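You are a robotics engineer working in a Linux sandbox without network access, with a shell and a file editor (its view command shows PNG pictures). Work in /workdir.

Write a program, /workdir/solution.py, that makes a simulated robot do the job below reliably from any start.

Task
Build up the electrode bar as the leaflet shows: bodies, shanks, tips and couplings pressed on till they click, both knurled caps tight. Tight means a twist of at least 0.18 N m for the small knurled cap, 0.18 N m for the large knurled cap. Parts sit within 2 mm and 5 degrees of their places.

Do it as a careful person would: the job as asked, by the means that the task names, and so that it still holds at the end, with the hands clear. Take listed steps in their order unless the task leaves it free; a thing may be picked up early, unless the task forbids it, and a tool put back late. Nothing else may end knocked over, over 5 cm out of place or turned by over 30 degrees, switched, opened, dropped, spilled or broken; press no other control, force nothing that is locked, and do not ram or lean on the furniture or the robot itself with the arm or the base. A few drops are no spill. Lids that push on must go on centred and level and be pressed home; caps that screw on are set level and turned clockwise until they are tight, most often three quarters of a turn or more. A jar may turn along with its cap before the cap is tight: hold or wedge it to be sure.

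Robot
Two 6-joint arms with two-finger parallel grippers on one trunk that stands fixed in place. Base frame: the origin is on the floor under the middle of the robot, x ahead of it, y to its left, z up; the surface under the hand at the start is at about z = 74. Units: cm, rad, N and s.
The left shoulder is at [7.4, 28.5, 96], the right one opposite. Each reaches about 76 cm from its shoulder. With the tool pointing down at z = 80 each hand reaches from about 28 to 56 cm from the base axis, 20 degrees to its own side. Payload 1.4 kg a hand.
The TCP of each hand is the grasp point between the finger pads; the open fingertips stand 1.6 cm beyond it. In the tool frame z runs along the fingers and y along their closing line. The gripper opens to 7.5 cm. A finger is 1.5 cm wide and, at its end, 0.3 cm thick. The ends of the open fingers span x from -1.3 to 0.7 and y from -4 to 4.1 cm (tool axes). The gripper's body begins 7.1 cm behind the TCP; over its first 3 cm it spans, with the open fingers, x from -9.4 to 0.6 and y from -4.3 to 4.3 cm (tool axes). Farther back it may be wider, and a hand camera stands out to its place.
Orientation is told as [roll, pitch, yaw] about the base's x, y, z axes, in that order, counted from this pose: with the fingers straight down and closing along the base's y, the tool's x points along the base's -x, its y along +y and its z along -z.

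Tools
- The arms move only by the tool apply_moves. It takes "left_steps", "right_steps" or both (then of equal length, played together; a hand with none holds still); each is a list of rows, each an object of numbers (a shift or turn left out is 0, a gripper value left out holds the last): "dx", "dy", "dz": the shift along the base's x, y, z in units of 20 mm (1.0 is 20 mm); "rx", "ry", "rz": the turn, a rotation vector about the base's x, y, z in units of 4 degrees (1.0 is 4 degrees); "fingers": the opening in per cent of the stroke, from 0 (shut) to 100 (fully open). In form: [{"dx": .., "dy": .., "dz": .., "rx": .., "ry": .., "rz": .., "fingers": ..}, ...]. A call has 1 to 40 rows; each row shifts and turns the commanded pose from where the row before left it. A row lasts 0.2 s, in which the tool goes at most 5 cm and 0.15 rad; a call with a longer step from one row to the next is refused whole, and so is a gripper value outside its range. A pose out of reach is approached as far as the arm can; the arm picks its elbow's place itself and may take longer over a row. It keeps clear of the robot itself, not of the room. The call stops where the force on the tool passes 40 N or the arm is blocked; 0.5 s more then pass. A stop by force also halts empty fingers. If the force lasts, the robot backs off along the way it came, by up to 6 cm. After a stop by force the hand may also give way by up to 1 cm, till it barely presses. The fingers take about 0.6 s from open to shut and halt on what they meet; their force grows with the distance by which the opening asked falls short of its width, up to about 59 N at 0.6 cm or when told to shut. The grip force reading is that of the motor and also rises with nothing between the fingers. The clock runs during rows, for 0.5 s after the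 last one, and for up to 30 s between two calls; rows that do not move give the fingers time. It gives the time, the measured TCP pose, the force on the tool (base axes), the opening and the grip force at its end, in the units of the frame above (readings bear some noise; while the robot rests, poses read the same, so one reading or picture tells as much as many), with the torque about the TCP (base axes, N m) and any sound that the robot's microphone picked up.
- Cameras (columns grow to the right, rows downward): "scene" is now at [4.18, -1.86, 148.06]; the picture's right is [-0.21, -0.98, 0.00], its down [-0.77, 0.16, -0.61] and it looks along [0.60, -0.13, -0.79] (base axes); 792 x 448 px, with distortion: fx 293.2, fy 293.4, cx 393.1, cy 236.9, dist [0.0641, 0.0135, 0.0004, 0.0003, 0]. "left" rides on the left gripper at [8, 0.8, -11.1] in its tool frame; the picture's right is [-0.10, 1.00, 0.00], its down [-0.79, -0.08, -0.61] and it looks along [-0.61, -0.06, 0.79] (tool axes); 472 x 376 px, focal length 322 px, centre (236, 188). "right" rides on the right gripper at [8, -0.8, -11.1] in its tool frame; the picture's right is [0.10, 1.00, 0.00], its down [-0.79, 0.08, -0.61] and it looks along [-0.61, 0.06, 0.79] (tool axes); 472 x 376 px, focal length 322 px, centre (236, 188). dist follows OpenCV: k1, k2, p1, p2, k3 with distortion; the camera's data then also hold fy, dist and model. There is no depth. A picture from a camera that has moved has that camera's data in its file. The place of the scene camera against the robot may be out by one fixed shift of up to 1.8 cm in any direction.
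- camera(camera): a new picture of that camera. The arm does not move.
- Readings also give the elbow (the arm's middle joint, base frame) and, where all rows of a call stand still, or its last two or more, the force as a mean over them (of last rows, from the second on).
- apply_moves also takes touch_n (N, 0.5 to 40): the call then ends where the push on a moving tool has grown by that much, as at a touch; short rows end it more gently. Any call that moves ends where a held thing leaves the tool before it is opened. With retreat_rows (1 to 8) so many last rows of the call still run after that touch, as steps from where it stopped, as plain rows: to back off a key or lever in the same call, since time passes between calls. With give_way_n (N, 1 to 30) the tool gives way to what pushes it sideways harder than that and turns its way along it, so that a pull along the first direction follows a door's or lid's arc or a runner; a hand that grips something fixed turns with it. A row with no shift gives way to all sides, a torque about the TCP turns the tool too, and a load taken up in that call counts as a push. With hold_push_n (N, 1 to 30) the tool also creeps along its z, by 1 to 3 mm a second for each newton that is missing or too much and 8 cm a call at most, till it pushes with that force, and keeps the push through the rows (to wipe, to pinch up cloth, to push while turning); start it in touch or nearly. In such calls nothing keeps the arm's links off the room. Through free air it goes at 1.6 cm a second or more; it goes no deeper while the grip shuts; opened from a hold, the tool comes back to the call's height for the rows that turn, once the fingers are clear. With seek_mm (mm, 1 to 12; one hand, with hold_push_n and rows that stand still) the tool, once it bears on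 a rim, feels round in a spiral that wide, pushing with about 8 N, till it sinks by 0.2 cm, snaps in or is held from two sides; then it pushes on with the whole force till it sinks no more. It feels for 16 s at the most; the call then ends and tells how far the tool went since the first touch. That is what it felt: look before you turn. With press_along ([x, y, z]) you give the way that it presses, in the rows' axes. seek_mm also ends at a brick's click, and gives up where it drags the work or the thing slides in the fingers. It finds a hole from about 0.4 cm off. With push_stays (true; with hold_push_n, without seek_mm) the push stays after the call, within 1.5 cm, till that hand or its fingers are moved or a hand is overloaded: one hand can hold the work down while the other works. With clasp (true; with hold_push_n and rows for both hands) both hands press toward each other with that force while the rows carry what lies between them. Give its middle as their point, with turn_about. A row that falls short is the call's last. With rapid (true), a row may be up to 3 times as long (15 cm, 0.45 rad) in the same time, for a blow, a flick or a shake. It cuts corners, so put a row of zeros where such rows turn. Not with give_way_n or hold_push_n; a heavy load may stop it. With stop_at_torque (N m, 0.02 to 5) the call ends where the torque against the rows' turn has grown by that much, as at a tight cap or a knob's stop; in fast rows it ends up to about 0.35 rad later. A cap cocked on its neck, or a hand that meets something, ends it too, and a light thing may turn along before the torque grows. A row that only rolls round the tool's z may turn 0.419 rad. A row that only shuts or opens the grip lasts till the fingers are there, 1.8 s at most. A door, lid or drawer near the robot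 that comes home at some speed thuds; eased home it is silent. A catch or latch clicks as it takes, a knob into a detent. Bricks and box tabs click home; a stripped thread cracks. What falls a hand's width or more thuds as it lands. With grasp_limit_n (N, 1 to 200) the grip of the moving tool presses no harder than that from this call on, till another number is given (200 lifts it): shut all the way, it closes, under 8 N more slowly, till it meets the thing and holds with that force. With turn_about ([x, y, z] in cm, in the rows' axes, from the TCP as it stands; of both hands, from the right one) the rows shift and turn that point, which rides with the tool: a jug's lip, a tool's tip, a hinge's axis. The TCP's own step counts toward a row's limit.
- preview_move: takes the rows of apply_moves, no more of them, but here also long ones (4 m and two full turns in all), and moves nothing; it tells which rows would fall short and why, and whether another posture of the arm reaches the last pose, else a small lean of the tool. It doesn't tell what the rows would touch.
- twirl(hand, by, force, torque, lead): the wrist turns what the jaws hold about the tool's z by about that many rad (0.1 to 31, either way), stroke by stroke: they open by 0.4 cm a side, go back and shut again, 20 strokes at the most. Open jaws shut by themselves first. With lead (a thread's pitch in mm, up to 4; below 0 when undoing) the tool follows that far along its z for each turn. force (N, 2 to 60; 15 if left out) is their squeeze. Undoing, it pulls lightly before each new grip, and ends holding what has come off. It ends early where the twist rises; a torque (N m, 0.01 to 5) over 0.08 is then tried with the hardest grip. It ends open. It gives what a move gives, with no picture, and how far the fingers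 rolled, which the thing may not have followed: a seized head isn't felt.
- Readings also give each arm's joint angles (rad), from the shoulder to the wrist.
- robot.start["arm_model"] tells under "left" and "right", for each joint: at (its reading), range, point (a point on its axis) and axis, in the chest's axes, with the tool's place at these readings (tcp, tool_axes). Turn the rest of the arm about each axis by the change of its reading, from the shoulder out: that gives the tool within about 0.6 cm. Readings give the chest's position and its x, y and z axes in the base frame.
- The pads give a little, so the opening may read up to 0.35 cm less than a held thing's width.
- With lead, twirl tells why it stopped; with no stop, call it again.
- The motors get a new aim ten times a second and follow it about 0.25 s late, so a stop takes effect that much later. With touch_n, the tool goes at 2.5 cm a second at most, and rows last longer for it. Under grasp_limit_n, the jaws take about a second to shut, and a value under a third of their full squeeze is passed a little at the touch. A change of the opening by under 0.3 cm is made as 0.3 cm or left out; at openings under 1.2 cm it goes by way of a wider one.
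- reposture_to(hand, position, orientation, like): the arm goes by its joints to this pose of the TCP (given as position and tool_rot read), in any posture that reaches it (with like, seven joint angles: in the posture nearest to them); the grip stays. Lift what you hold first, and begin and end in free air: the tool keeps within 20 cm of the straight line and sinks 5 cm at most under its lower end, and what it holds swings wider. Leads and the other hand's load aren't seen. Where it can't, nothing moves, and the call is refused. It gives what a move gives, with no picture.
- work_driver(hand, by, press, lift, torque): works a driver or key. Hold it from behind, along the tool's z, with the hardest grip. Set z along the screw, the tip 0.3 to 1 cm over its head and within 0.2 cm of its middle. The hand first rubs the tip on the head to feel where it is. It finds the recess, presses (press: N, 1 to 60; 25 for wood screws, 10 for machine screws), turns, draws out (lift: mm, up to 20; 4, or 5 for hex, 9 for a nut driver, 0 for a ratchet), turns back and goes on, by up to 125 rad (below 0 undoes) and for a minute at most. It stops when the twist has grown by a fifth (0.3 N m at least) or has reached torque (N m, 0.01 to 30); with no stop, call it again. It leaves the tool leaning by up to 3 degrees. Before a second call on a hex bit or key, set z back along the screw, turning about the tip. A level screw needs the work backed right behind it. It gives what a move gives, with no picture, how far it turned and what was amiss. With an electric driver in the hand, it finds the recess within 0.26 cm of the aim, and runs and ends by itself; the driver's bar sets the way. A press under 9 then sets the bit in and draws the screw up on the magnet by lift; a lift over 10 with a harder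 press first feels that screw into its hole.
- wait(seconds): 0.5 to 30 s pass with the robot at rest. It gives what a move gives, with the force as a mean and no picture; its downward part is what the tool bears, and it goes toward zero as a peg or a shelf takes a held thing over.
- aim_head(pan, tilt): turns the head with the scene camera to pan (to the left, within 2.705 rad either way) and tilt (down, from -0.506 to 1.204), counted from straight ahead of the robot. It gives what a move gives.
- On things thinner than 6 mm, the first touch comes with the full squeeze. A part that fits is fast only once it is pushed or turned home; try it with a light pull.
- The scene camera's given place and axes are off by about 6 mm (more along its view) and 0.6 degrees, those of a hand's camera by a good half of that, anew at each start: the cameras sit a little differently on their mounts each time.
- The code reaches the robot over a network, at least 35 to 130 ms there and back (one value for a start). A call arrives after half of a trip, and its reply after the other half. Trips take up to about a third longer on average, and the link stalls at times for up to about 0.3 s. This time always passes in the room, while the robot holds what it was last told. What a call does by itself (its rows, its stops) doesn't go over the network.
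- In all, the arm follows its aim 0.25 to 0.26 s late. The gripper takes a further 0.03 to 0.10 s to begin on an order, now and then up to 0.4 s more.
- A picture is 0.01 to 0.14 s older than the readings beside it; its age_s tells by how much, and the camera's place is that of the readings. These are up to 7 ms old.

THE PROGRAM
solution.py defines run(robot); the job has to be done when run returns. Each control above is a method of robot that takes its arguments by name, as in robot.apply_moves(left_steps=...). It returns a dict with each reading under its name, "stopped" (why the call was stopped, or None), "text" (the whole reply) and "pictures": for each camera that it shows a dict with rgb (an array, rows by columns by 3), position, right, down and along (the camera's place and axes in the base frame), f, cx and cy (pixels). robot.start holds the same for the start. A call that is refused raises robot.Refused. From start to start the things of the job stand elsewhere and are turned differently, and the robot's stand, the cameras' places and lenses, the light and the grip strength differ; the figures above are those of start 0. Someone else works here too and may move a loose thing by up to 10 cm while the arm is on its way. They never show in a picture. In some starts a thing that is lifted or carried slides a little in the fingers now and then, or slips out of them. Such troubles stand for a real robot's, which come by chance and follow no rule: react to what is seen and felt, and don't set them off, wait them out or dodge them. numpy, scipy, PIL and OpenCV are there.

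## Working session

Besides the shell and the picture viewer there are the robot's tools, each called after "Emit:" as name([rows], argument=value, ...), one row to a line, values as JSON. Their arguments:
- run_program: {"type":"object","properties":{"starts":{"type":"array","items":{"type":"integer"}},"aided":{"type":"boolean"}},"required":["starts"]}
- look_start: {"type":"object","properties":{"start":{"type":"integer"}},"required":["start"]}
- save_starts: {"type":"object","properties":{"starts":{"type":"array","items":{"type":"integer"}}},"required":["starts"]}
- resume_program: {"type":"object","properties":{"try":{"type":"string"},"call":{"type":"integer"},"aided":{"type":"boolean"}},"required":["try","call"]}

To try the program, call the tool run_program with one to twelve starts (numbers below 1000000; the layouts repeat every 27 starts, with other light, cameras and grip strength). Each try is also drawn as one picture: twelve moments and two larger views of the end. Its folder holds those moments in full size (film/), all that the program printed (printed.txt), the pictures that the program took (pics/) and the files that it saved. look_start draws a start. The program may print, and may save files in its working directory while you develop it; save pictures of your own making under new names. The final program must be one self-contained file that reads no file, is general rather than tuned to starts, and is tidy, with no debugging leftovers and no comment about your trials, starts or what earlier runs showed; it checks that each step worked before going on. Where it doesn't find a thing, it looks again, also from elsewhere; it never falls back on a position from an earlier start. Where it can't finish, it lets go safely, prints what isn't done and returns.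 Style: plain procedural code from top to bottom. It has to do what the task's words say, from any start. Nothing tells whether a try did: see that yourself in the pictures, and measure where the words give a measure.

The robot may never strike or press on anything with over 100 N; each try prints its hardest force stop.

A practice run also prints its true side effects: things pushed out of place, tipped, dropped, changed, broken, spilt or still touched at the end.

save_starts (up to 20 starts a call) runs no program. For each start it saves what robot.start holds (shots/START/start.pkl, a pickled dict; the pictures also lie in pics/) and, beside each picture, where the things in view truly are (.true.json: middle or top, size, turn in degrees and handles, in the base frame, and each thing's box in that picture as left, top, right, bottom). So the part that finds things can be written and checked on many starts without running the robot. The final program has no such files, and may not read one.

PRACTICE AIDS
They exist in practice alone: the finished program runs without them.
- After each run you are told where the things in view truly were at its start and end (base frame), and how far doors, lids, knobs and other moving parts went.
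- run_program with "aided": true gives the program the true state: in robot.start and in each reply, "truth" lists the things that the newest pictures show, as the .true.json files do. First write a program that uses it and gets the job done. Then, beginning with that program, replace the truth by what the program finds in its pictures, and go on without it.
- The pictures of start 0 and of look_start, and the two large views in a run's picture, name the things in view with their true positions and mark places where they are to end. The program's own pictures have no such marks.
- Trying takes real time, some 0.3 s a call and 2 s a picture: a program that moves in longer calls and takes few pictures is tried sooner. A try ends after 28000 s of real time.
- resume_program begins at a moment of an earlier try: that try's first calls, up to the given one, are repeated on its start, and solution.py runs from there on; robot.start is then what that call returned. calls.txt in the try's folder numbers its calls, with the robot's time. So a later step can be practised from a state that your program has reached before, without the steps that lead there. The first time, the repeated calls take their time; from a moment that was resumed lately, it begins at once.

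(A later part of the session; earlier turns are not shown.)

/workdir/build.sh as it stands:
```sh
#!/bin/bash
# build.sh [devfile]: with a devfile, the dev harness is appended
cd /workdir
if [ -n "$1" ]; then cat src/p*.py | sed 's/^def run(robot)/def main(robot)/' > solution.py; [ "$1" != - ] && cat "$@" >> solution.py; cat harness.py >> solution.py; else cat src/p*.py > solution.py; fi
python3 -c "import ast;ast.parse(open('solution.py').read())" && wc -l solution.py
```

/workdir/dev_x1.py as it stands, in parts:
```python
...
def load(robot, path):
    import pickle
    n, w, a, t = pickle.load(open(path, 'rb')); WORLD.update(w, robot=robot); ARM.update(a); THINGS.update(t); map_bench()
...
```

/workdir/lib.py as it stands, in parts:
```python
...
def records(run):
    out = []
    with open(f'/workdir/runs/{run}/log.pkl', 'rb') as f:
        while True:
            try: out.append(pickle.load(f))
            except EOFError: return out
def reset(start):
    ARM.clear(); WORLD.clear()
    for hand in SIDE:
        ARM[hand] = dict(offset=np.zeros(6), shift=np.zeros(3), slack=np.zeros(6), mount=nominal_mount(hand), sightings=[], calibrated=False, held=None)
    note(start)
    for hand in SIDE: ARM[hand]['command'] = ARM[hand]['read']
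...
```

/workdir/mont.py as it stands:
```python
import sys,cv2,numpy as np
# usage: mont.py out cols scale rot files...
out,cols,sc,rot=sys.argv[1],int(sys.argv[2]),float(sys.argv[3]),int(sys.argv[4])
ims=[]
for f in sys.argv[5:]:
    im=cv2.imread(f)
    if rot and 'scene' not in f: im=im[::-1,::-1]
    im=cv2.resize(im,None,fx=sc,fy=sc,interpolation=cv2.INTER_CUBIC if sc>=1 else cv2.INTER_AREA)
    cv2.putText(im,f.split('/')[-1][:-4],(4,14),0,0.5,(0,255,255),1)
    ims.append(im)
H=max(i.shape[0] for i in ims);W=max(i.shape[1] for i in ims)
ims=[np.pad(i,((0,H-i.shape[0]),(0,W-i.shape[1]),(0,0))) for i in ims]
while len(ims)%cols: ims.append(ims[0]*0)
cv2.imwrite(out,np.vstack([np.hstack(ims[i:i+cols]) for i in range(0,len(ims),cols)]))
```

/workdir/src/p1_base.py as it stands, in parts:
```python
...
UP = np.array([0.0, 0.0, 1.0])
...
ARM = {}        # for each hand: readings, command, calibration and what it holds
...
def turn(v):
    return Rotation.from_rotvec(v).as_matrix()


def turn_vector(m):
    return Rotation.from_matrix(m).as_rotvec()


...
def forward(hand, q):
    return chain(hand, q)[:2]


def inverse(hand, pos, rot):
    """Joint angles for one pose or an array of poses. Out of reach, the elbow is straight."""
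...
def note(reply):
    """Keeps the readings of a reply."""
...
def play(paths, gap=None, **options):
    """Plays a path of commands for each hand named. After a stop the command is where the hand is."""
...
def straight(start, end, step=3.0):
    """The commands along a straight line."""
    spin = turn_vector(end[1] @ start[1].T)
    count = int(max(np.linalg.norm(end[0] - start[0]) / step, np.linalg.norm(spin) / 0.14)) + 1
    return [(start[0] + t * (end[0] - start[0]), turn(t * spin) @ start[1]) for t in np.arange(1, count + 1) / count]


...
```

View /workdir/start0/pics/000_scene.png

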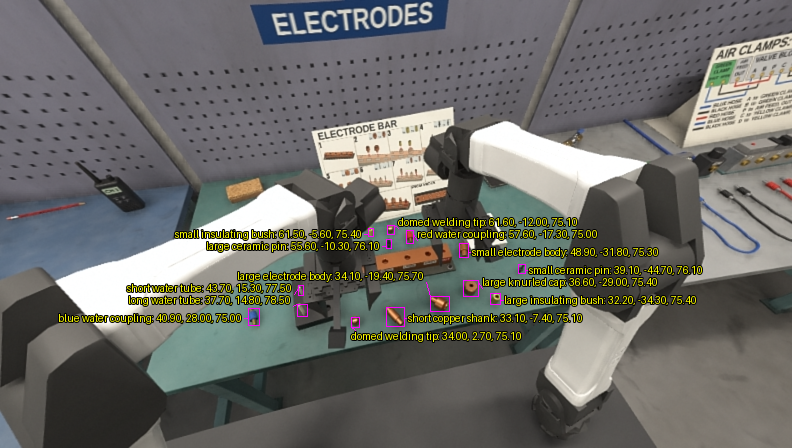

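```bash
cd /workdir && ls runs tmp pics | head -150; cat runs/009_start1/out.txt | cut -c1-260
```

```text
pics:

runs:
002_start1
003_start0
004_start0
006_start0
006_start27
006_start54
007_start0
008_start1
008_start2
009_start1

tmp:
a.png
b.png
barfit.pkl
col.py
fing.py
fingfit.py
m.png
med_left.png
med_right.png
prof.pkl
prof.py
prof2.py
sight006.pkl
t1.py
t10.py
t11.py
t2.py
t3.py
t4.py
t5.py
t6.py
t7.py
t8.py
t9.py
left 4 [-0.02  0.6  -0.51  3.58 -0.61 -2.87] [ 1.33 -0.15 -0.14] [  8.08   0.83 -10.74]
right 4 [ 0.    0.36  0.17 -2.83  1.28  1.34] [-1.15  0.02  0.7 ] [  7.87  -0.66 -10.93]
bar [ 48.04 -11.32  74.  ] [ 0.    0.   -0.75]
leaflet loose [ 72.96 -15.09  87.1 ] [ 0.5  -0.04  0.87] 0.85
white holder loose [ 53.76 -39.58  75.29] [-0.  0.  1.] 0.91
black holder loose [50.51 17.73 75.38] [0. 0. 1.] 0.97
small body loose [ 64.51 -40.96  75.24] [ 0.34  0.94 -0.  ] 0.92
large body loose [ 58.79 -25.86  75.64] [ 0.63  0.78 -0.  ] 0.93
small bush loose [33.68 13.16 75.37] [-0.  0.  1.] 0.82
large bush loose [57.58 -1.29 75.39] [ 0. -0.  1.] 1.00
small pin loose [ 40.32 -41.6   76.05] [-0.  0.  1.] 0.87
large pin loose [ 41.76 -48.93  76.05] [ 0. -0.  1.] 0.86
small cap loose [ 34.91 -28.67  75.39] [ 0. -0.  1.] 0.93
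large cap loose [ 42.   -31.33  75.39] [-0. -0.  1.] 0.82
long tube loose [44.12 19.71 78.5 ] [0. 0. 1.] 0.88
short tube lost [0.  0.  2.9] [0. 0. 1.] 0.00
long shank loose [42.56  9.85 75.06] [ 0.79 -0.61  0.01] 0.95
short shank loose [52.36 28.11 75.05] [-0.95  0.32  0.  ] 0.78
first tip loose [70.06 10.63 75.07] [-0.  0.  1.] 0.95
second tip loose [32.82  6.62 75.08] [-0.  0.  1.] 0.85
blue coupling loose [32.78 -1.6  74.99] [-0.84  0.55  0.  ] 0.76
red coupling loose [39.82  4.27 74.97] [ 1.    0.04 -0.01] 0.85
saved survey 68
===== large body 3.3728269496152214
     pick right slant 120 level 2.00 cost 0.71 gap 4.5
     final left slant 40 level 3.05 cost 0.44 gap 4.5
#69 t=120.0 pre right [ 57.03 -28.14  79.28] err [-0.16 -0.31 -0.16] [-0.18  0.23 -0.49] cmd-read [0.16 0.17 0.16] F [-8.9  1.1  1.8] gap 4.44
look 1.0 1.0 [ 0.05  0.21  0.02 -0.    0.    0.01] [ 58.84 -25.65  75.66] [([58.9, -25.3, 75.7], 90, -128.0)]
#72 t=121.7 near right [ 57.86 -26.75  77.36] err [-0.12 -0.01 -0.12] [0.18 0.02 0.48] cmd-read [0.1  0.25 0.13] F [-2.7 -0.1  2.5] gap 4.44
#73 t=122.5 at right [ 58.39 -26.18  76.59] err [0.05 0.09 0.15] [0.49 0.   0.12] cmd-read [ 0.05  0.19 -0.02] F [ 2.5 -1.6 -1.2] gap 4.44
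#78 t=126.6 at right [ 58.33 -26.21  76.36] err [-0.01  0.06 -0.08] [-0.07 -0.02  0.05] cmd-read [0.24 0.19 0.63] F [-0.2  0.4 -1.3] gap 4.44
gap right large body 3.36 3.28 y -0.11120257540559218
#79 t=127.8 shut right [ 58.27 -26.18  76.36] err [-0.07  0.09 -0.08] [ 0.02 -0.09  0.08] cmd-read [0.3  0.19 0.63] F [-2.1  0.1  0.3] gap 3.36
#80 t=128.8 lifted right [ 57.91 -26.18  79.33]  cmd-read [0.72 0.16 1.72] F [ 7.2 -0.9 -3.5] gap 3.36
in hand 1.0 0.3655913978494624 [-0.02  0.05 -0.03] [ 58.38 -25.58  78.62] [ 0.62  0.78 -0.02] [([58.3, -25.3, 78.6], 91, -1.0)]
taker look 0.98 0.44642857142857145 [-0.09 -0.2  -0.05] [ 38.27 -11.19  84.48] [([38.3, -11.2, 84.4], 82, -63.0)]
#92 t=140.8 at left [39.2  -9.91 85.08] err [ 0.05  0.03 -0.13] [0.13 0.04 0.1 ] cmd-read [-0.07 -0.14  0.29] F [-2.6  0.5  0. ] gap 4.65
gap left large body 3.29 3.28 y 0.14950021055931798
#94 t=142.1 shut left [ 39.3  -10.    85.36] err [ 0.15 -0.06  0.14] [-0.06 -0.24  0.08] cmd-read [-0.13 -0.02  0.03] F [ 0.8  0.  -0.3] gap 3.29
#94 t=142.1 giver right [ 37.8  -11.95  85.02] err [-0.2   0.05  0.02] [0.16 0.36 0.18] cmd-read [0.45 0.29 0.98] F [ 0.   0.7 -2.1] gap 3.36
#96 t=144.3 has left [39.33 -9.98 85.23] err [ 0.17 -0.04  0.02] [ 0.33 -0.55  0.17] cmd-read [-0.16 -0.04  0.15] F [-0.9  0.2  0. ] gap 3.29
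in hand 0.9866666666666667 0.646551724137931 [0.1  0.04 0.06] [ 38.39 -11.26  84.49] [0.8  0.58 0.13] [([38.3, -11.0, 84.3], 82, -64.0)]
in hand 0.5535714285714286 0.48695652173913045 [ 0.19 -0.03  0.08] [ 47.93 -14.49  82.69] [ 0.01 -0.    1.  ] [([47.7, -14.0, 82.1], 1, -180.0)]
saved large_body_over 102
#107 t=156.3 low left [ 48.06 -13.84  82.43] err [ 0.19 -0.03  0.07] [-0.41 -0.28  0.04] cmd-read [ 0.52 -0.33  0.58] F [-0.5  0.6  0.5] gap 3.29
   !! #109 t=175.2 apply_moves {'hold_push_n': 25, 'seek_mm': 5, 'press_along': [0, 0, -1]} ['the left tool went since the first touch: [-0.02, -0.05, -0.08]']
#109 t=175.2 pushed left [ 47.94 -14.2   80.64] err [ 0.07 -0.39  0.28] [-3.07 -0.97  1.11] cmd-read [0. 0. 0.] F [ 0.8  5.5 12.2] gap 3.29
in hand 0.3055555555555556 0.6206896551724138 [ 0.24 -0.06  0.19] [ 48.11 -14.99  79.09] [-0.02  0.05  1.  ] [([48.0, -14.3, 78.9], 1, -180.0)]
#111 t=176.4 open left [ 47.64 -14.94  79.9 ] err [-0.23 -1.13 -0.46] [-3.47 -1.59  0.4 ] cmd-read [0.28 0.73 0.73] F [-1.6  3.7  7.8] gap 4.44
truth [([48.0, -14.2, 78.9], 0, -140.0)]
saved large_body 113
===== small body 6.3585176088929405
     pick right slant -90 level 2.35 cost 2.69 gap 3.1
     final left slant 30 level 3.05 cost 0.51 gap 3.7
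#115 t=187.3 pre right [ 63.23 -39.88  79.57] err [0.05 0.24 0.12] [0.35 0.01 0.2 ] cmd-read [-0.07 -0.35 -0.12] F [-13.4   2.6   1.6] gap 3.04
look 0.9741379310344828 1.0 [ 0.17 -0.07  0.    0.    0.    0.  ] [ 64.68 -41.02  75.25] [([64.8, -40.3, 75.3], 90, -109.0)]
#117 t=188.2 near right [ 64.06 -40.2   77.19] err [-0.03  0.27 -0.11] [-0.02  0.14  0.09] cmd-read [ 0.02 -0.35 -0.01] F [-8.5  2.7  1.4] gap 3.04
#118 t=189.1 at right [ 64.74 -40.73  76.31] err [ 0.27 -0.13  0.14] [-0.24 -0.27  0.06] cmd-read [-0.26 -0.24 -0.15] F [-14.6   3.8   1.4] gap 3.04
#123 t=193.2 at right [ 64.53 -40.79  76.36] err [ 0.06 -0.18  0.19] [-0.05 -0.22 -0.32] cmd-read [-0.85  0.47 -1.06] F [ 8.4 -3.  -0.2] gap 3.04
gap right small body 2.52 2.48 y -0.11540406170356243
#124 t=194.4 shut right [ 64.5  -40.78  76.32] err [ 0.03 -0.17  0.15] [ 0.03  0.06 -0.36] cmd-read [-0.81  0.48 -1.03] F [ 1.5 -1.   2.3] gap 2.52
#125 t=195.4 lifted right [ 62.95 -40.11  77.58]  cmd-read [ 0.71 -0.03  1.49] F [ 0.8  0.2 -3.2] gap 2.52
in hand 0.9625 0.7079646017699115 [-0.02 -0.04  0.08] [ 63.18 -40.38  76.53] [ 0.34  0.94 -0.01] [([63.2, -39.7, 76.4], 91, -17.0)]
taker look 0.5084745762711864 0.5086206896551724 [-0.16  0.3  -0.06] [ 37.74 -11.25  84.1 ] [([37.6, -11.3, 84.0], 46, -26.0)]
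#139 t=212.1 at left [ 37.22 -10.4   85.56] err [ 0.07 -0.15  0.14] [-0.66 -0.   -0.14] cmd-read [-0.09  0.16  2.63] F [-1.5  5.6  3.3] gap 3.88
gap left small body 2.45 2.48 y -0.5354210142725904
#141 t=213.4 shut left [ 37.22 -10.62  85.72] err [ 0.07 -0.37  0.3 ] [-1.14 -0.06 -0.01] cmd-read [-0.11  0.35  2.46] F [0.  1.8 3.1] gap 2.45
#141 t=213.4 giver right [ 38.09 -12.36  84.35] err [ 0.09 -0.36 -0.65] [-1.24 -1.15  1.07] cmd-read [-0.17  0.83  1.36] F [-0.3 -1.8 -3.6] gap 2.52
#143 t=215.6 has left [ 36.59 -10.56  85.16] err [-0.56 -0.31 -0.26] [-0.29  1.17 -0.75] cmd-read [0.53 0.34 3.04] F [0.4 0.8 1.6] gap 1.82
in hand 0.6103896103896104 0.6581196581196581 [-0.02 -0.02  0.17] [ 37.45 -11.9   83.33] [-0.61  0.34  0.72] [([37.4, -12.0, 82.4], 45, -6.0)]
   !! #147 t=224.6 apply_moves {} ['stopped in row 2 (left hand): the held thing left the tool; the commanded pose is now the measured one']
Traceback (most recent call last):
  File "solution.py", line 1419, in run
    main(Proxy())
    ~~~~^^^^^^^^^
  File "solution.py", line 1398, in main
    x_part('small body', 'SMALL', 2.6, 1.6)
    ~~~~~~^^^^^^^^^^^^^^^^^^^^^^^^^^^^^^^^^
  File "solution.py", line 1390, in x_part
    x_insert(route['final'], seat, name, depth); save(name.replace(' ', '_'))
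    ~~~~~~~~^^^^^^^^^^^^^^^^^^^^^^^^^^^^^^^^^^^
  File "solution.py", line 1374, in x_insert
    travel(hand, *over); reach(hand, *over, .2); x_inhand(hand); save(name.replace(' ', '_') + '_over')
                         ~~~~~^^^^^^^^^^^^^^^^^
  File "solution.py", line 1304, in reach
    raise Trouble(f"the {hand} hand was stopped: {reply['stopped']}")
<run_path>.Trouble: the left hand was stopped: stopped in row 2 (left hand): the held thing left the tool; the commanded pose is now the measured one

real 328 cpu 31
```

```bash
cd /workdir && ls runs/003_start0 runs/003_start0/pics runs/004_start0/pics runs/007_start0/pics runs/002_start1 2>/dev/null | tr '\n' ' '; cat runs/009_start1/printed.txt | head -30; ls runs/009_start1 runs/009_start1/pics | tr '\n' ' '
```

```text
runs/002_start1: pics  runs/003_start0: calls.txt film film.png pics printed.txt solution.py  runs/003_start0/pics: 000_left.json 000_left.png 000_right.json 000_right.png 000_scene.json 000_scene.png 003_scene.json 003_scene.png 005_right.json 005_right.png 008_right.json 008_right.png 010_right.json 010_right.png 012_right.json 012_right.png 014_right.json 014_right.png 017_right.json 017_right.png  runs/004_start0/pics: 000_left.json 000_left.png 000_right.json 000_right.png 000_scene.json 000_scene.png 004_right.json 004_right.png 006_right.json 006_right.png 008_right.json 008_right.png 010_right.json 010_right.png 013_right.json 013_right.png 015_right.json 015_right.png 018_right.json 018_right.png 021_right.json 021_right.png 023_right.json 023_right.png 025_right.json 025_right.png 027_right.json 027_right.png 030_right.json 030_right.png 032_right.json 032_right.png 034_right.json 034_right.png 036_right.json 036_right.png 039_right.json 039_right.png 042_left.json 042_left.png 045_left.json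 045_left.png 047_left.json 047_left.png 049_left.json 049_left.png 051_left.json 051_left.png 054_left.json 054_left.png 057_left.json 057_left.png  runs/007_start0/pics: 000_left.json 000_left.png 000_right.json 000_right.png 000_scene.json 000_scene.png 006_left.json 006_left.png 008_left.json 008_left.png 010_left.json 010_left.png 013_left.json 013_left.png 017_right.json 017_right.png 020_right.json 020_right.png 022_right.json 022_right.png 024_right.json 024_right.png 030_right.json 030_right.png 031_left.json 031_left.png 033_right.json 033_right.png 034_left.json 034_left.png 039_right.json 039_right.png 040_left.json 040_left.png 043_right.json 043_right.png 044_left.json 044_left.png 046_right.json 046_right.png 047_left.json 047_left.png 049_right.json 049_right.png 050_left.json 050_left.png 052_right.json 052_right.png 053_left.json 053_left.png 054_scene.json 054_scene.png CRASH
runs/009_start1: calls.txt film film.png log.pkl out.txt pics printed.txt solution.py state_large_body.pkl state_large_body_over.pkl state_survey.pkl  runs/009_start1/pics: 000_left.json 000_left.png 000_right.json 000_right.png 000_scene.json 000_scene.png 003_scene.json 003_scene.png 007_left.json 007_left.png 011_left.json 011_left.png 014_left.json 014_left.png 018_left.json 018_left.png 021_left.json 021_left.png 025_left.json 025_left.png 028_left.json 028_left.png 032_left.json 032_left.png 035_left.json 035_left.png 039_left.json 039_left.png 044_right.json 044_right.png 048_right.json 048_right.png 051_right.json 051_right.png 055_right.json 055_right.png 058_right.json 058_right.png 062_right.json 062_right.png 065_right.json 065_right.png 069_right.json 069_right.png 073_right.json 073_right.png 076_right.json 076_right.png 080_right.json 080_right.png 085_right.json 085_right.png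 096_right.json 096_right.png 101_left.json 101_left.png 102_right.json 102_right.png 109_left.json 109_left.png 114_left.json 114_left.png 120_left.json 120_left.png 126_left.json 126_left.png 129_left.json 129_left.png 132_left.json 132_left.png 136_right.json 136_right.png 146_right.json 146_right.png 153_left.json 153_left.png 154_right.json 154_right.png 162_left.json 162_left.png 166_left.json 166_left.png 
```

```bash
cd /workdir && python3 mont.py tmp/m.png 3 1.0 1 runs/003_start0/pics/0{05,08,10,12,14,17}_right.png && python3 mont.py tmp/a.png 4 0.8 1 runs/009_start1/pics/{076_right,080_right,096_right,101_left,102_right,109_left,114_left,120_left,126_left,129_left,132_left,153_left}.png
```

```text
(no output)
```

View /workdir/tmp/m.png

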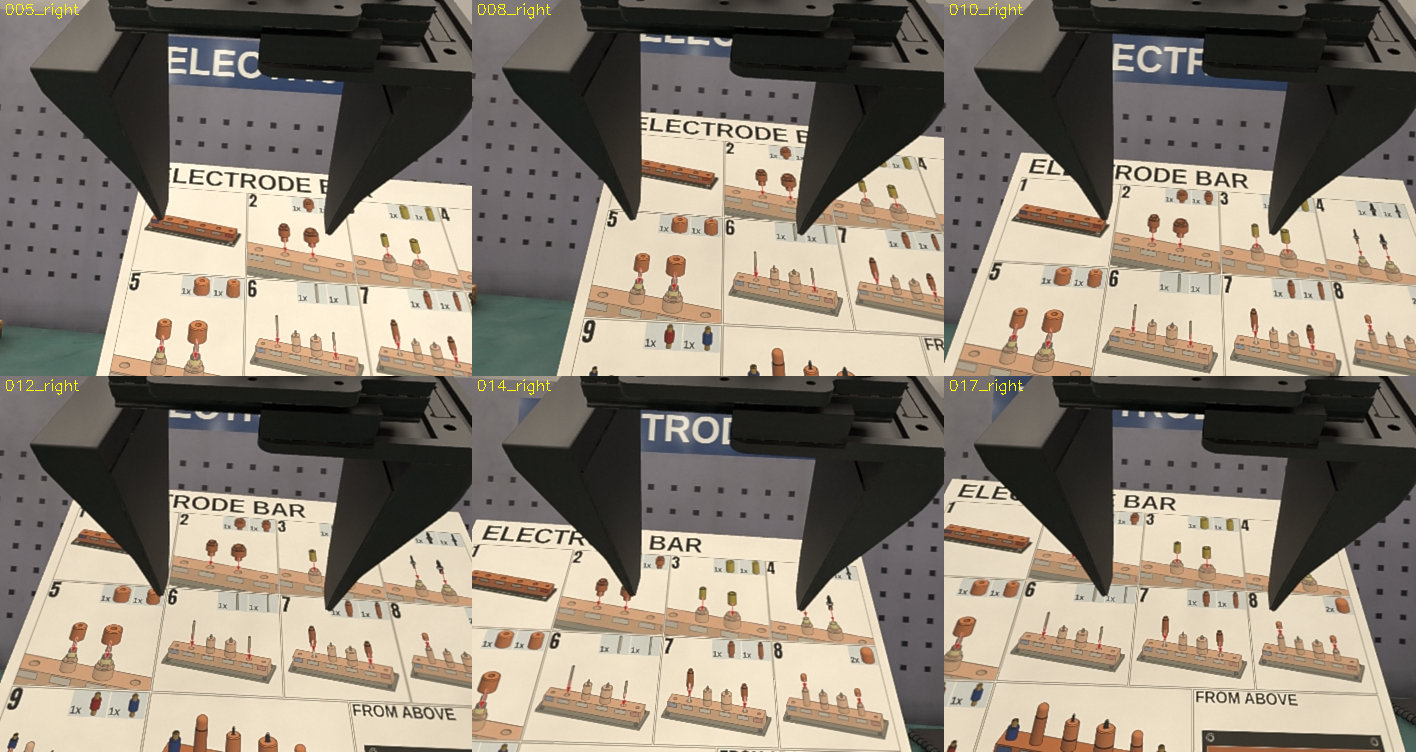

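View /workdir/tmp/a.png

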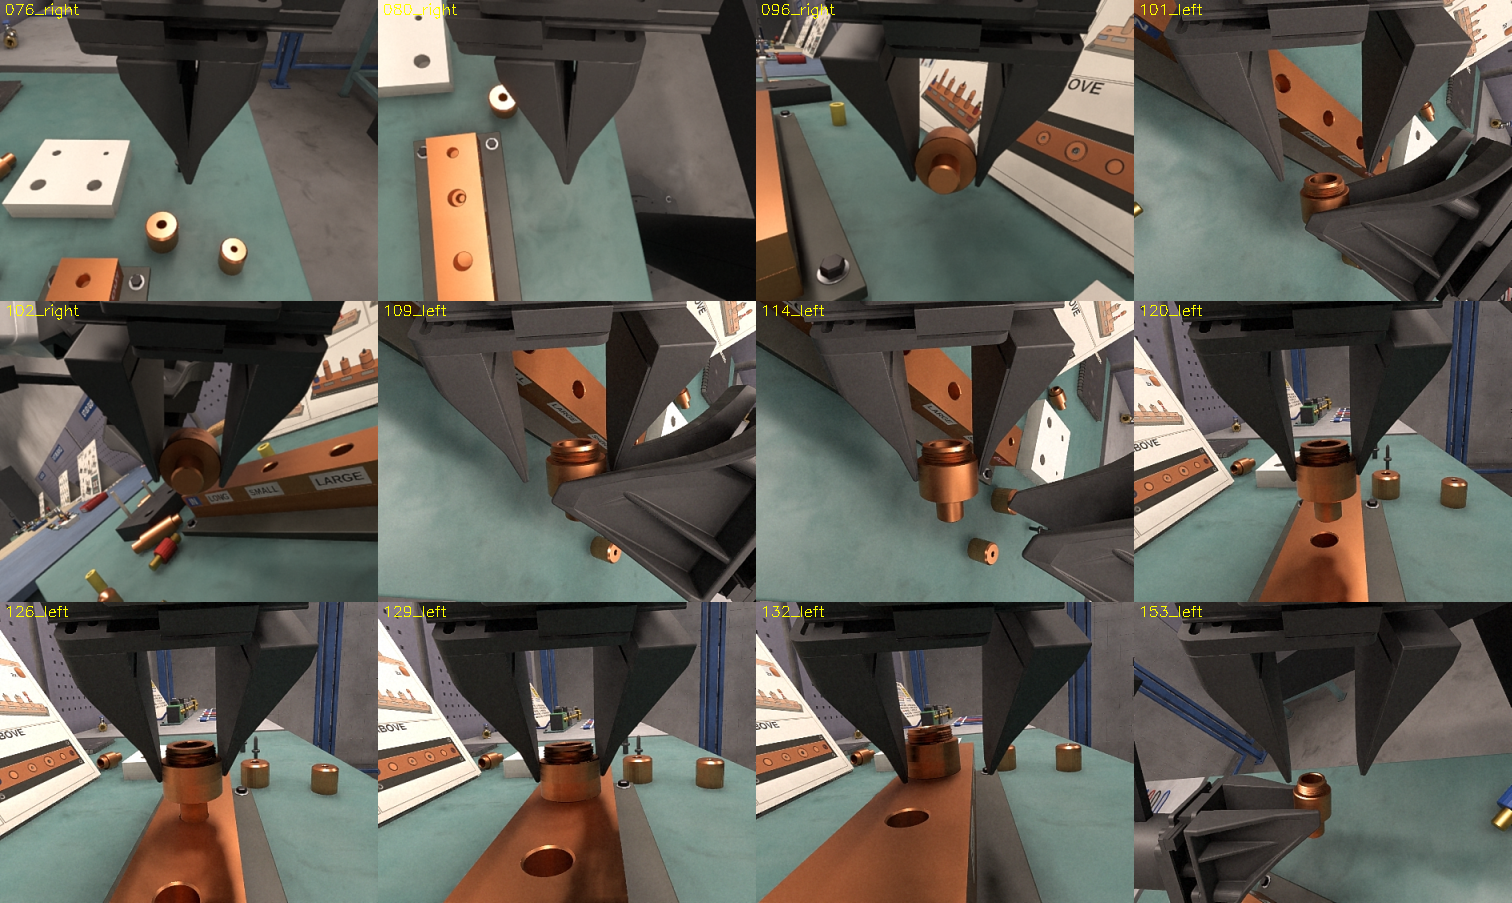

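```bash
cd /workdir && cat > tmp/t12.py <<'E'
import sys; sys.path.insert(0,'/workdir')
from lib import *
R = records(sys.argv[1]); reset(R[0][2])
cmd = {h: ARM[h]['read'] for h in ARM}
for i,(name,k,r) in enumerate(R[1:],1):
    q0={h:ARM[h]['q'].copy() for h in ARM}
    note(r)
    if name!='apply_moves': continue
    for h in ARM:
        rows=k.get(h+'_steps')
        if not rows: continue
        qs=[inverse(h,*cmd[h])]
        for row in rows:
            cmd[h]=(cmd[h][0]+2*np.array([row['dx'],row['dy'],row['dz']]), turn(np.radians(4*np.array([row['rx'],row['ry'],row['rz']])))@cmd[h][1]); qs.append(inverse(h,*cmd[h]))
        if r['stopped'] or 'hold_push_n' in k: cmd[h]=ARM[h]['read']
        if i>=int(sys.argv[2]): print(i,h[0],len(rows),'last',np.degrees(qs[-1]-qs[-2]),'moved',np.degrees(ARM[h]['q']-q0[h]),'e',np.degrees(qs[-1]-ARM[h]['q']))
E
python3 tmp/t12.py 009_start1 50 | sed 's/  */ /g' | head -75
```

```text
50 r 6 last [-5.21 1.66 -3.01 -0.96 -4.7 -2.43] moved [-31.19 9. -16.14 -6.52 -28.29 -13.83] e [ 0.09 0.71 -1.13 0.58 -0.14 -0.25]
51 r 1 last [0. 0. 0. 0. 0. 0.] moved [ 0.13 0.04 0.08 -0.1 0.14 0.04] e [-0.04 0.67 -1.21 0.68 -0.27 -0.3 ]
53 r 11 last [-0.92 -0.44 1.08 -0.76 1.38 -8.24] moved [ -9.94 -4.06 10.84 -7.83 14.77 -90.68] e [-0.25 -0.13 -0.16 0.14 0.15 -0.23]
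54 r 1 last [0. 0. 0. 0. 0. 0.] moved [-0.19 0.18 -0.14 0.11 -0.07 0.03] e [-0.06 -0.32 -0.01 0.03 0.22 -0.27]
56 r 6 last [-6.69 2.03 -3.06 2.28 -6.32 -4.24] moved [-40.36 11.84 -18.81 13.99 -37.44 -25.52] e [ 0.15 0. 0.45 -0.29 -0.24 -0.19]
57 r 1 last [0. 0. 0. 0. 0. 0.] moved [-0.03 -0.18 0.29 -0.21 -0.07 0.03] e [ 0.18 0.19 0.16 -0.08 -0.17 -0.22]
59 r 14 last [ 1.22 -2.61 3.86 -0.93 2.74 8.14] moved [ 17.35 -36.02 54.45 -13.52 37.88 113.87] e [-0.07 -0.26 -0.18 0.38 0.29 -0.14]
60 r 1 last [0. 0. 0. 0. 0. 0.] moved [-0.01 0.11 -0.1 0.12 -0.07 -0.1 ] e [-0.06 -0.37 -0.08 0.26 0.36 -0.04]
62 r 5 last [ 5.66 -0.99 1.38 0.8 0.07 5.78] moved [28.09 -5.21 7.51 3.3 0.39 28.39] e [ 0.14 -0.12 -0.71 0.97 0.34 0.47]
63 r 1 last [0. 0. 0. 0. 0. 0.] moved [-0.02 -0.02 0.05 -0.03 0. -0.02] e [ 0.15 -0.1 -0.76 1. 0.34 0.49]
65 r 6 last [-1.31 0.38 0.53 -0. -6.48 0.48] moved [ -7.61 2.38 2.12 0.76 -38.07 3.27] e [-0.1 -0.19 0.28 0.23 -0.46 0.08]
66 r 1 last [0. 0. 0. 0. 0. 0.] moved [ 0.04 -0.03 0.02 0.02 0.1 0.06] e [-0.14 -0.16 0.27 0.21 -0.56 0.01]
68 r 12 last [ -3.62 -1.7 -0.11 1.17 2.26 -10.14] moved [ -43.78 -20.53 -0.61 14.12 26.29 -121.62] e [ 0.24 0.01 -0.47 0.11 0.22 -0.07]
69 r 13 last [ 3.47 4.12 -2.35 -3.25 -1.8 -2.35] moved [ 45.16 53.51 -30.51 -42.42 -22.95 -30.57] e [ 0.14 0.1 -0.53 0.25 -0.19 -0.11]
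70 r 1 last [ 0.27 0.11 -0.54 0.26 -0.25 -0.15] moved [ 0.21 0.37 -1.37 0.78 -0.2 -0.18] e [ 0.2 -0.15 0.3 -0.27 -0.24 -0.08]
72 r 1 last [ 1.32 3.57 -1.77 -2.02 0.26 0.81] moved [ 1.23 3.54 -1.42 -2.1 -0.1 0.36] e [ 0.3 -0.12 -0.04 -0.18 0.13 0.36]
73 r 1 last [ 0.62 1.98 -1.61 -0.8 0.55 1.06] moved [ 0.56 1.98 -1.92 -0.49 0.14 1.06] e [ 0.36 -0.13 0.27 -0.49 0.54 0.36]
74 r 1 last [ 0.07 -0.01 0.32 -0.31 0.52 0.01] moved [ 0.16 0.05 0.58 -0.9 0.83 0.12] e [ 0.27 -0.19 0.02 0.1 0.23 0.25]
75 r 1 last [-0.09 -0.07 -0.24 0.58 -0.31 -0.11] moved [-0.01 0.22 -1.14 1.23 -0.03 -0.13] e [ 0.2 -0.48 0.91 -0.55 -0.06 0.28]
76 r 1 last [-0.09 -0.28 0.88 -0.64 -0.31 -0.05] moved [-0.08 -0.18 1.56 -1.09 -0.24 -0.04] e [ 0.19 -0.59 0.23 -0.1 -0.13 0.26]
77 r 1 last [-0.09 -0.1 -0.68 0.45 -0.16 -0.02] moved [-0. 0.1 -0.88 0.92 0.04 0.05] e [ 0.1 -0.79 0.43 -0.57 -0.33 0.19]
78 r 1 last [-0.09 -0.2 0.2 -0.47 -0.16 -0.01] moved [-0.08 -0.17 0.33 -0.65 -0.13 0.02] e [ 0.08 -0.82 0.31 -0.39 -0.37 0.16]
79 r 2 last [0. 0. 0. 0. 0. 0.] moved [-0.03 -0.21 0.45 -0.31 -0.09 -0. ] e [ 0.11 -0.6 -0.14 -0.08 -0.27 0.16]
80 r 2 last [-0.04 -1.58 -1.83 3.46 0.01 -0.01] moved [-0.04 -2.47 -2.66 6.48 0.09 0.11] e [ 0.06 -1.57 -0.64 0.13 -0.35 0.04]
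82 r 7 last [ 1.4 -4.6 8.3 -4.4 -3.44 5.83] moved [ 9.97 -32.78 57.73 -30.46 -22.82 40.51] e [-0.1 -1.01 -0.24 -0.21 -1.64 0.31]
83 r 1 last [ 0.04 -0.95 -0.26 -0.33 -1.68 0.45] moved [ 0.03 -1.06 0. -0.17 -1.67 0.32] e [-0.09 -0.9 -0.5 -0.37 -1.65 0.44]
84 l 18 last [ 4.48 3.18 -1.81 -1.93 -3.04 3.94] moved [ 80.49 57.16 -33.03 -34.23 -54.55 70.55] e [-0.03 -0.21 1.12 -0.83 -0.35 0.19]
87 l 1 last [ 2.51 1.02 2.46 -6.75 0.08 4.33] moved [ 2.6 1.09 2.08 -7.11 0.07 5.05] e [-0.12 -0.28 1.5 -0.48 -0.34 -0.53]
88 l 1 last [ 1.33 0.82 0.89 -2.92 0.42 1.6 ] moved [ 1.27 0.6 1.79 -3.55 -0.02 1.38] e [-0.06 -0.05 0.59 0.16 0.1 -0.31]
89 l 1 last [ 0.05 0.19 -0.85 0.65 0.43 0.19] moved [-0.07 0.16 -0.81 1.21 0.3 -0.32] e [ 0.06 -0.03 0.56 -0.41 0.24 0.2 ]
90 l 1 last [ 0.05 0.03 -0.05 -0.55 0.2 0.42] moved [ 0.08 0.12 0.13 -0.84 0.3 0.83] e [ 0.04 -0.12 0.37 -0.11 0.14 -0.21]
91 l 1 last [ 0.05 -0.09 -0.18 0.28 -0.1 -0.33] moved [-0.06 0.14 -0.08 0.69 -0.08 -0.56] e [ 0.15 -0.35 0.27 -0.52 0.12 0.02]
92 l 1 last [ 0.04 -0.23 -0.11 -0.4 -0.1 0.15] moved [-0. -0.08 -0.15 -0.46 0.01 0.28] e [ 0.19 -0.51 0.3 -0.46 0.02 -0.12]
94 l 2 last [0. 0. 0. 0. 0. 0.] moved [ 0.09 -0.16 -0.36 0.18 0.07 -0.05] e [ 0.1 -0.35 0.66 -0.64 -0.05 -0.07]
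95 r 2 last [0. 0. 0. 0. 0. 0.] moved [ 0.04 -0.36 0. -0.34 0.04 0.47] e [-0.19 -0.52 -0.36 -0.31 -1.41 0.01]
96 r 2 last [-3.22 -2.46 -1.24 7.39 -1.2 -4.75] moved [-6.05 -5.46 -1.96 13.57 -3.27 -8.79] e [-0.46 -0.47 -0.19 0.31 -0.66 -0.27]
98 r 11 last [-4.59 -1.51 -1.72 5.04 4.68 -0.28] moved [-50.96 -16.9 -18.87 55.79 50.52 -3.32] e [ 0.07 -0.15 -0.24 0. 0.33 -0.01]
99 l 14 last [ 0.65 0.1 -1.25 -0.13 2.2 -6.09] moved [ 8.93 2.2 -17.06 -0.7 30.69 -84.98] e [ 0.19 -1.08 -0.07 -1.5 -0.44 -0.29]
100 l 1 last [ 0.3 -0.9 -0.3 -1.44 -0.39 -0.33] moved [ 0.25 -0.56 0.16 -2.01 -0.16 -0.24] e [ 0.24 -1.42 -0.52 -0.93 -0.67 -0.38]
101 l 1 last [ 0.06 -0.45 -0.34 0.55 -0.35 -0.07] moved [ 0.06 -0.23 -0.46 0.78 -0.4 0.1 ] e [ 0.24 -1.64 -0.4 -1.16 -0.61 -0.55]
103 l 1 last [-0. 0.74 3.14 -4.19 0.05 -0.12] moved [ 0.22 0.2 2.65 -3.62 0.11 -0.29] e [ 0.01 -1.1 0.09 -1.73 -0.67 -0.38]
104 l 1 last [-0.22 0.67 0.22 -0.44 0.07 0.1 ] moved [-0.15 0.05 0.65 -0.95 -0.07 -0.09] e [-0.06 -0.48 -0.34 -1.22 -0.54 -0.19]
105 l 1 last [-0.22 0.64 -0.49 0.54 0.07 0.19] moved [-0.05 0.22 -0.08 0.5 0.26 0.25] e [-0.23 -0.06 -0.75 -1.17 -0.73 -0.24]
106 l 1 last [-0.22 0.46 -0.46 0.06 -0.12 0.03] moved [-0.07 0.3 -0.48 0.1 0. -0.06] e [-0.38 0.09 -0.74 -1.21 -0.85 -0.15]
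107 l 1 last [-0.21 0.15 0.02 -0.04 -0.12 0.03] moved [-0.36 0.08 0.23 -0.65 -0.39 0.05] e [-0.24 0.17 -0.94 -0.6 -0.57 -0.17]
109 l 10 last [0. 0. 0. 0. 0. 0.] moved [ 0.33 -0.62 6.85 -9.33 -0.54 1.98] e [-0.57 0.78 -7.8 8.72 -0.03 -2.14]
111 l 2 last [0. 0. 0. 0. 0. 0.] moved [ 0.76 1.03 0.08 -1.82 0.28 -0.14] e [-0.76 -1.03 -0.08 1.82 -0.28 0.14]
112 l 2 last [-0.93 -3.89 3.78 0.45 -0.56 -0.82] moved [-1.2 -5.67 10.34 -4.13 -0.19 -2.09] e [-1.39 -3.38 -2.23 6.42 -1.19 0.63]
114 l 24 last [-3.83 -2.21 1.26 2.48 1.03 0.32] moved [-94.3 -57.18 37.31 58.95 23.59 5.73] e [ 1.06 0.83 -9.25 6.97 0.01 2.47]
115 r 13 last [ 2.56 4.92 -3.72 -2.72 0.18 8.77] moved [ 33.6 63.85 -48.82 -34.92 2.35 114.18] e [-0.27 -0.05 0.36 -0.4 0.28 -0.09]
117 r 1 last [-0.31 5.29 -5.23 -0.17 0.16 -0.35] moved [-0.3 5.23 -4.92 -0.28 0.27 -0.28] e [-0.28 0.01 0.05 -0.28 0.16 -0.16]
118 r 1 last [-0.32 2.78 -3.18 0.27 -0.13 -0.2 ] moved [-0.34 3.41 -4.68 0.81 -0.07 -0.33] e [-0.25 -0.62 1.55 -0.83 0.1 -0.02]
119 r 1 last [ 0.02 -0.6 1.44 -0.52 -0.13 0.13] moved [-0.15 -0.93 1.97 -1.5 0.02 -0.04] e [-0.09 -0.29 1.03 0.15 -0.05 0.15]
120 r 1 last [ 0.17 0.29 -0.44 0.93 -0.13 0.17] moved [ 0.11 -0.12 0.06 0.21 -0.29 0.09] e [-0.02 0.12 0.53 0.87 0.11 0.24]
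121 r 1 last [ 0.17 0.43 -0.52 0.73 0.08 0.17] moved [ 0.1 0.62 -1.35 1.24 -0.06 0.12] e [ 0.05 -0.07 1.36 0.35 0.25 0.29]
122 r 1 last [ 0.17 -0.17 0.78 -0.49 0.14 0.06] moved [-0. -0.68 1.63 -1.23 0.13 -0.04] e [0.22 0.44 0.51 1.09 0.26 0.38]
123 r 1 last [ 0.17 0.49 -0.81 0.72 0.13 0.06] moved [ 0.08 0.3 -0.8 0.69 0.19 0.27] e [0.31 0.63 0.51 1.12 0.2 0.17]
124 r 2 last [0. 0. 0. 0. 0. 0.] moved [-0.02 0.31 -0.64 0.62 -0.01 0.04] e [0.33 0.32 1.15 0.5 0.21 0.13]
125 r 2 last [ 0.07 -1.63 -1.17 2.76 -0.02 -0.11] moved [ 0.33 -1.86 -0.44 6.27 0.11 0.12] e [ 0.14 -1.41 -0.08 -0.58 0.06 -0.2 ]
127 r 16 last [ 1.5 -0.07 2.68 0.03 -4.01 -4.3 ] moved [ 18.78 -20.33 45.64 8.9 -50.95 -55.91] e [ 0.32 -0.53 -0.09 0.68 -1.26 -0.25]
128 r 1 last [ 0.46 -0.51 -0.12 0.67 -1.33 -0.28] moved [ 0.51 0.04 -0.72 1.41 -1.26 -0.95] e [ 0.28 -1.08 0.51 -0.06 -1.33 0.42]
129 l 23 last [ 4.49 0.9 0.75 -3.41 -0.61 -3.1 ] moved [106.53 25.94 10.86 -78.76 -9.46 -67.04] e [-2.22 -4.48 -2.91 7.39 -4.53 -2.03]
130 l 2 last [-1.04 -1.55 -2.19 3.89 -2.29 -1.06] moved [-1.43 -3.77 -2.22 6.04 -5.42 -2.87] e [-2.88 -4.09 -4.79 9.07 -3.7 -1.27]
131 l 1 last [-0.91 -0.49 -0.9 1.28 0.84 0.81] moved [-0.93 -0.6 -0.5 1.51 0.4 0.54] e [-2.86 -3.98 -5.19 8.84 -3.26 -0.99]
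134 l 1 last [ 1.05 4.75 -1.94 -3.53 1.23 1.17] moved [ 0.58 4.67 -2.76 -2.96 1. 1.08] e [-2.38 -3.9 -4.37 8.28 -3.03 -0.9 ]
135 l 1 last [ 1.18 3.35 -1.15 -1.89 0.53 0.41] moved [ 0.93 2.91 -1.6 -1.18 1.06 0.37] e [-2.14 -3.47 -3.92 7.57 -3.56 -0.87]
136 l 1 last [ 0.2 0.66 0.02 -0.46 -0.56 -0. ] moved [ 0.08 0.5 -0.16 -0.35 0.18 -0.15] e [-2.02 -3.31 -3.74 7.45 -4.29 -0.72]
137 l 1 last [ 0.12 0.21 0.1 -0.09 -0.74 0.06] moved [-0.03 0.19 -0.09 -0.29 -0.22 0.3 ] e [-1.88 -3.29 -3.55 7.65 -4.82 -0.96]
138 l 1 last [ 0.11 0.04 0.15 0.23 -0.64 -0.17] moved [-0. 0.07 0. -0.03 -0.12 -0.29] e [-1.76 -3.32 -3.41 7.91 -5.33 -0.85]
139 l 1 last [ 0.11 -0.02 0.15 0.23 -0.52 0.04] moved [ 0.03 -0.04 0.19 -0.35 -0.98 0.2 ] e [-1.68 -3.3 -3.46 8.49 -4.87 -1.01]
141 l 2 last [0. 0. 0. 0. 0. 0.] moved [ 0.14 0.01 -0.11 -0.41 0.11 0.37] e [-1.82 -3.3 -3.35 8.9 -4.98 -1.38]
142 r 2 last [0. 0. 0. 0. 0. 0.] moved [ 0.05 -0.12 0.13 0.31 -0.95 0.19] e [ 0.59 -0.94 0.33 0.56 -1.97 0.63]
143 r 2 last [-2.56 0.41 -4.42 6.8 0.99 -3.65] moved [-4.66 0.26 -8.16 14.29 0.39 -7.04] e [ 0.06 -0.77 0.2 -0.06 -0.46 0.1 ]
145 r 10 last [-4.78 -4.93 2.08 0.43 4.92 -5. ] moved [-48.15 -49.54 20.94 3.52 48.5 -50.21] e [ 0.46 -0.56 0.06 0.66 0.27 0.27]
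146 l 19 last [-0.26 1.69 -3.06 2.28 2.14 7.17] moved [ -4.92 29.34 -56.44 48.93 31.75 135.03] e [-2.21 -1.58 -5.09 1.9 4.91 -0.18]
```

```bash
cd /workdir && cat > dev_m.py <<'E'
def err(hand, tag):
    a = ARM[hand]
    print(tag, 'cmd-read', a['command'][0] - a['read'][0], np.degrees(turn_vector(a['command'][1] @ a['read'][1].T)), 'q', np.degrees(inverse(hand, *a['command']) - a['q']), 'F', a['force'])
def main(robot):
    load(robot, '/workdir/runs/009_start1/state_large_body_over.pkl'); note(robot.start)
    h = 'left'; a = ARM[h]; err(h, 'start')
    c0 = (a['read'][0] + 2 * UP, a['read'][1])
    play({h: straight(a['command'], c0)}); err(h, 'up')
    for i in range(3): play({h: [c0] * 3}); err(h, 'still')
    for i in range(2): note(robot.wait(seconds=2)); err(h, 'wait')
    for ax in range(3):
        for k in (1, 2, 3, 4, 3, 2, 1, 0):
            play({h: [(c0[0] + 0.1 * k * np.eye(3)[ax], c0[1])]}); err(h, f'ax{ax} {k}')
    q0 = inverse(h, *c0)
    rng = np.random.default_rng(0)
    for mode in ('plain', 'slow', 'dither'):
        for i in range(5):
            d = rng.normal(size=3) * 1.2; d[2] = abs(d[2])
            play({h: straight(a['command'], (c0[0] + d, c0[1]))})
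            if mode == 'plain': play({h: straight(a['command'], c0)})
            if mode == 'slow': play({h: straight(a['command'], c0, 0.2)})
            if mode == 'dither': play({h: [forward(h, q0 + np.radians(s)) for s in (1, -.8, .6, -.45, .3, -.2, .1, 0)]})
            err(h, mode)
    print(sorted(k for k in robot.start))
E
./build.sh dev_x1.py dev_m.py
```

```text
1442 solution.py
```

Emit:
resume_program(try="009_start1", call=102, aided=true)

```text
start 1: the program ran to its end; ended at 214 s after 58 calls; force stops 0; side effects: el body large is still touched; picture: runs/010_start1/film.png
truly, at the start (base frame, cm): long water tube middle [44.2, 20.0, 78.5], turned -82.0 degrees; short water tube middle [50.1, 20.9, 77.5], turned -82.0 degrees; small insulating bush middle [33.6, 13.2, 75.4], turned 108.0 degrees; small ceramic pin middle [40.8, -41.1, 76.1], turned -112.0 degrees; large insulating bush middle [57.5, -0.9, 75.4], turned -105.0 degrees; large ceramic pin middle [42.3, -48.1, 76.1], turned -52.0 degrees; long copper shank middle [42.5, 10.1, 75.1], turned -36.0 degrees; domed welding tip middle [70.0, 11.4, 75.1], turned 151.0 degrees; short copper shank middle [52.4, 28.4, 75.1], turned -18.0 degrees; domed welding tip middle [32.8, 6.7, 75.1], turned -144.0 degrees; small knurled cap middle [35.3, -28.3, 75.4], turned 118.0 degrees; large electrode body middle [58.9, -25.3, 75.7], turned -128.0 degrees; large knurled cap middle [42.3, -30.9, 75.4], turned -171.0 degrees; blue water coupling middle [32.7, -1.3, 75.0], turned -33.0 degrees; red water coupling middle [39.8, 4.5, 75.0], turned -177.0 degrees; black shank holder middle [50.5, 18.1, 75.4], turned -82.0 degrees
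truly, at the end (base frame, cm): small ceramic pin middle [40.8, -41.1, 76.1], turned -112.0 degrees; large insulating bush middle [57.5, -0.9, 75.4], turned -105.0 degrees; large ceramic pin middle [42.3, -48.1, 76.1], turned -52.0 degrees; long copper shank middle [42.5, 10.1, 75.1], turned -36.0 degrees; domed welding tip middle [70.0, 11.4, 75.1], turned 151.0 degrees; domed welding tip middle [32.8, 6.7, 75.1], turned -144.0 degrees; small electrode body middle [64.8, -40.3, 75.3], turned -109.0 degrees; small knurled cap middle [35.3, -28.3, 75.4], turned 118.0 degrees; large electrode body middle [47.9, -14.1, 83.7], turned -180.0 degrees; large knurled cap middle [42.3, -30.9, 75.4], turned -171.0 degrees; blue water coupling middle [32.7, -1.3, 75.0], turned -33.0 degrees; red water coupling middle [39.8, 4.5, 75.0], turned -177.0 degrees; leaflet middle [75.0, -14.6, 87.3], turned -94.0 degrees; white stem holder middle [54.0, -39.0, 75.3], turned -90.0 degrees; black shank holder middle [50.5, 18.1, 75.4], turned -82.0 degrees
CRASH
```

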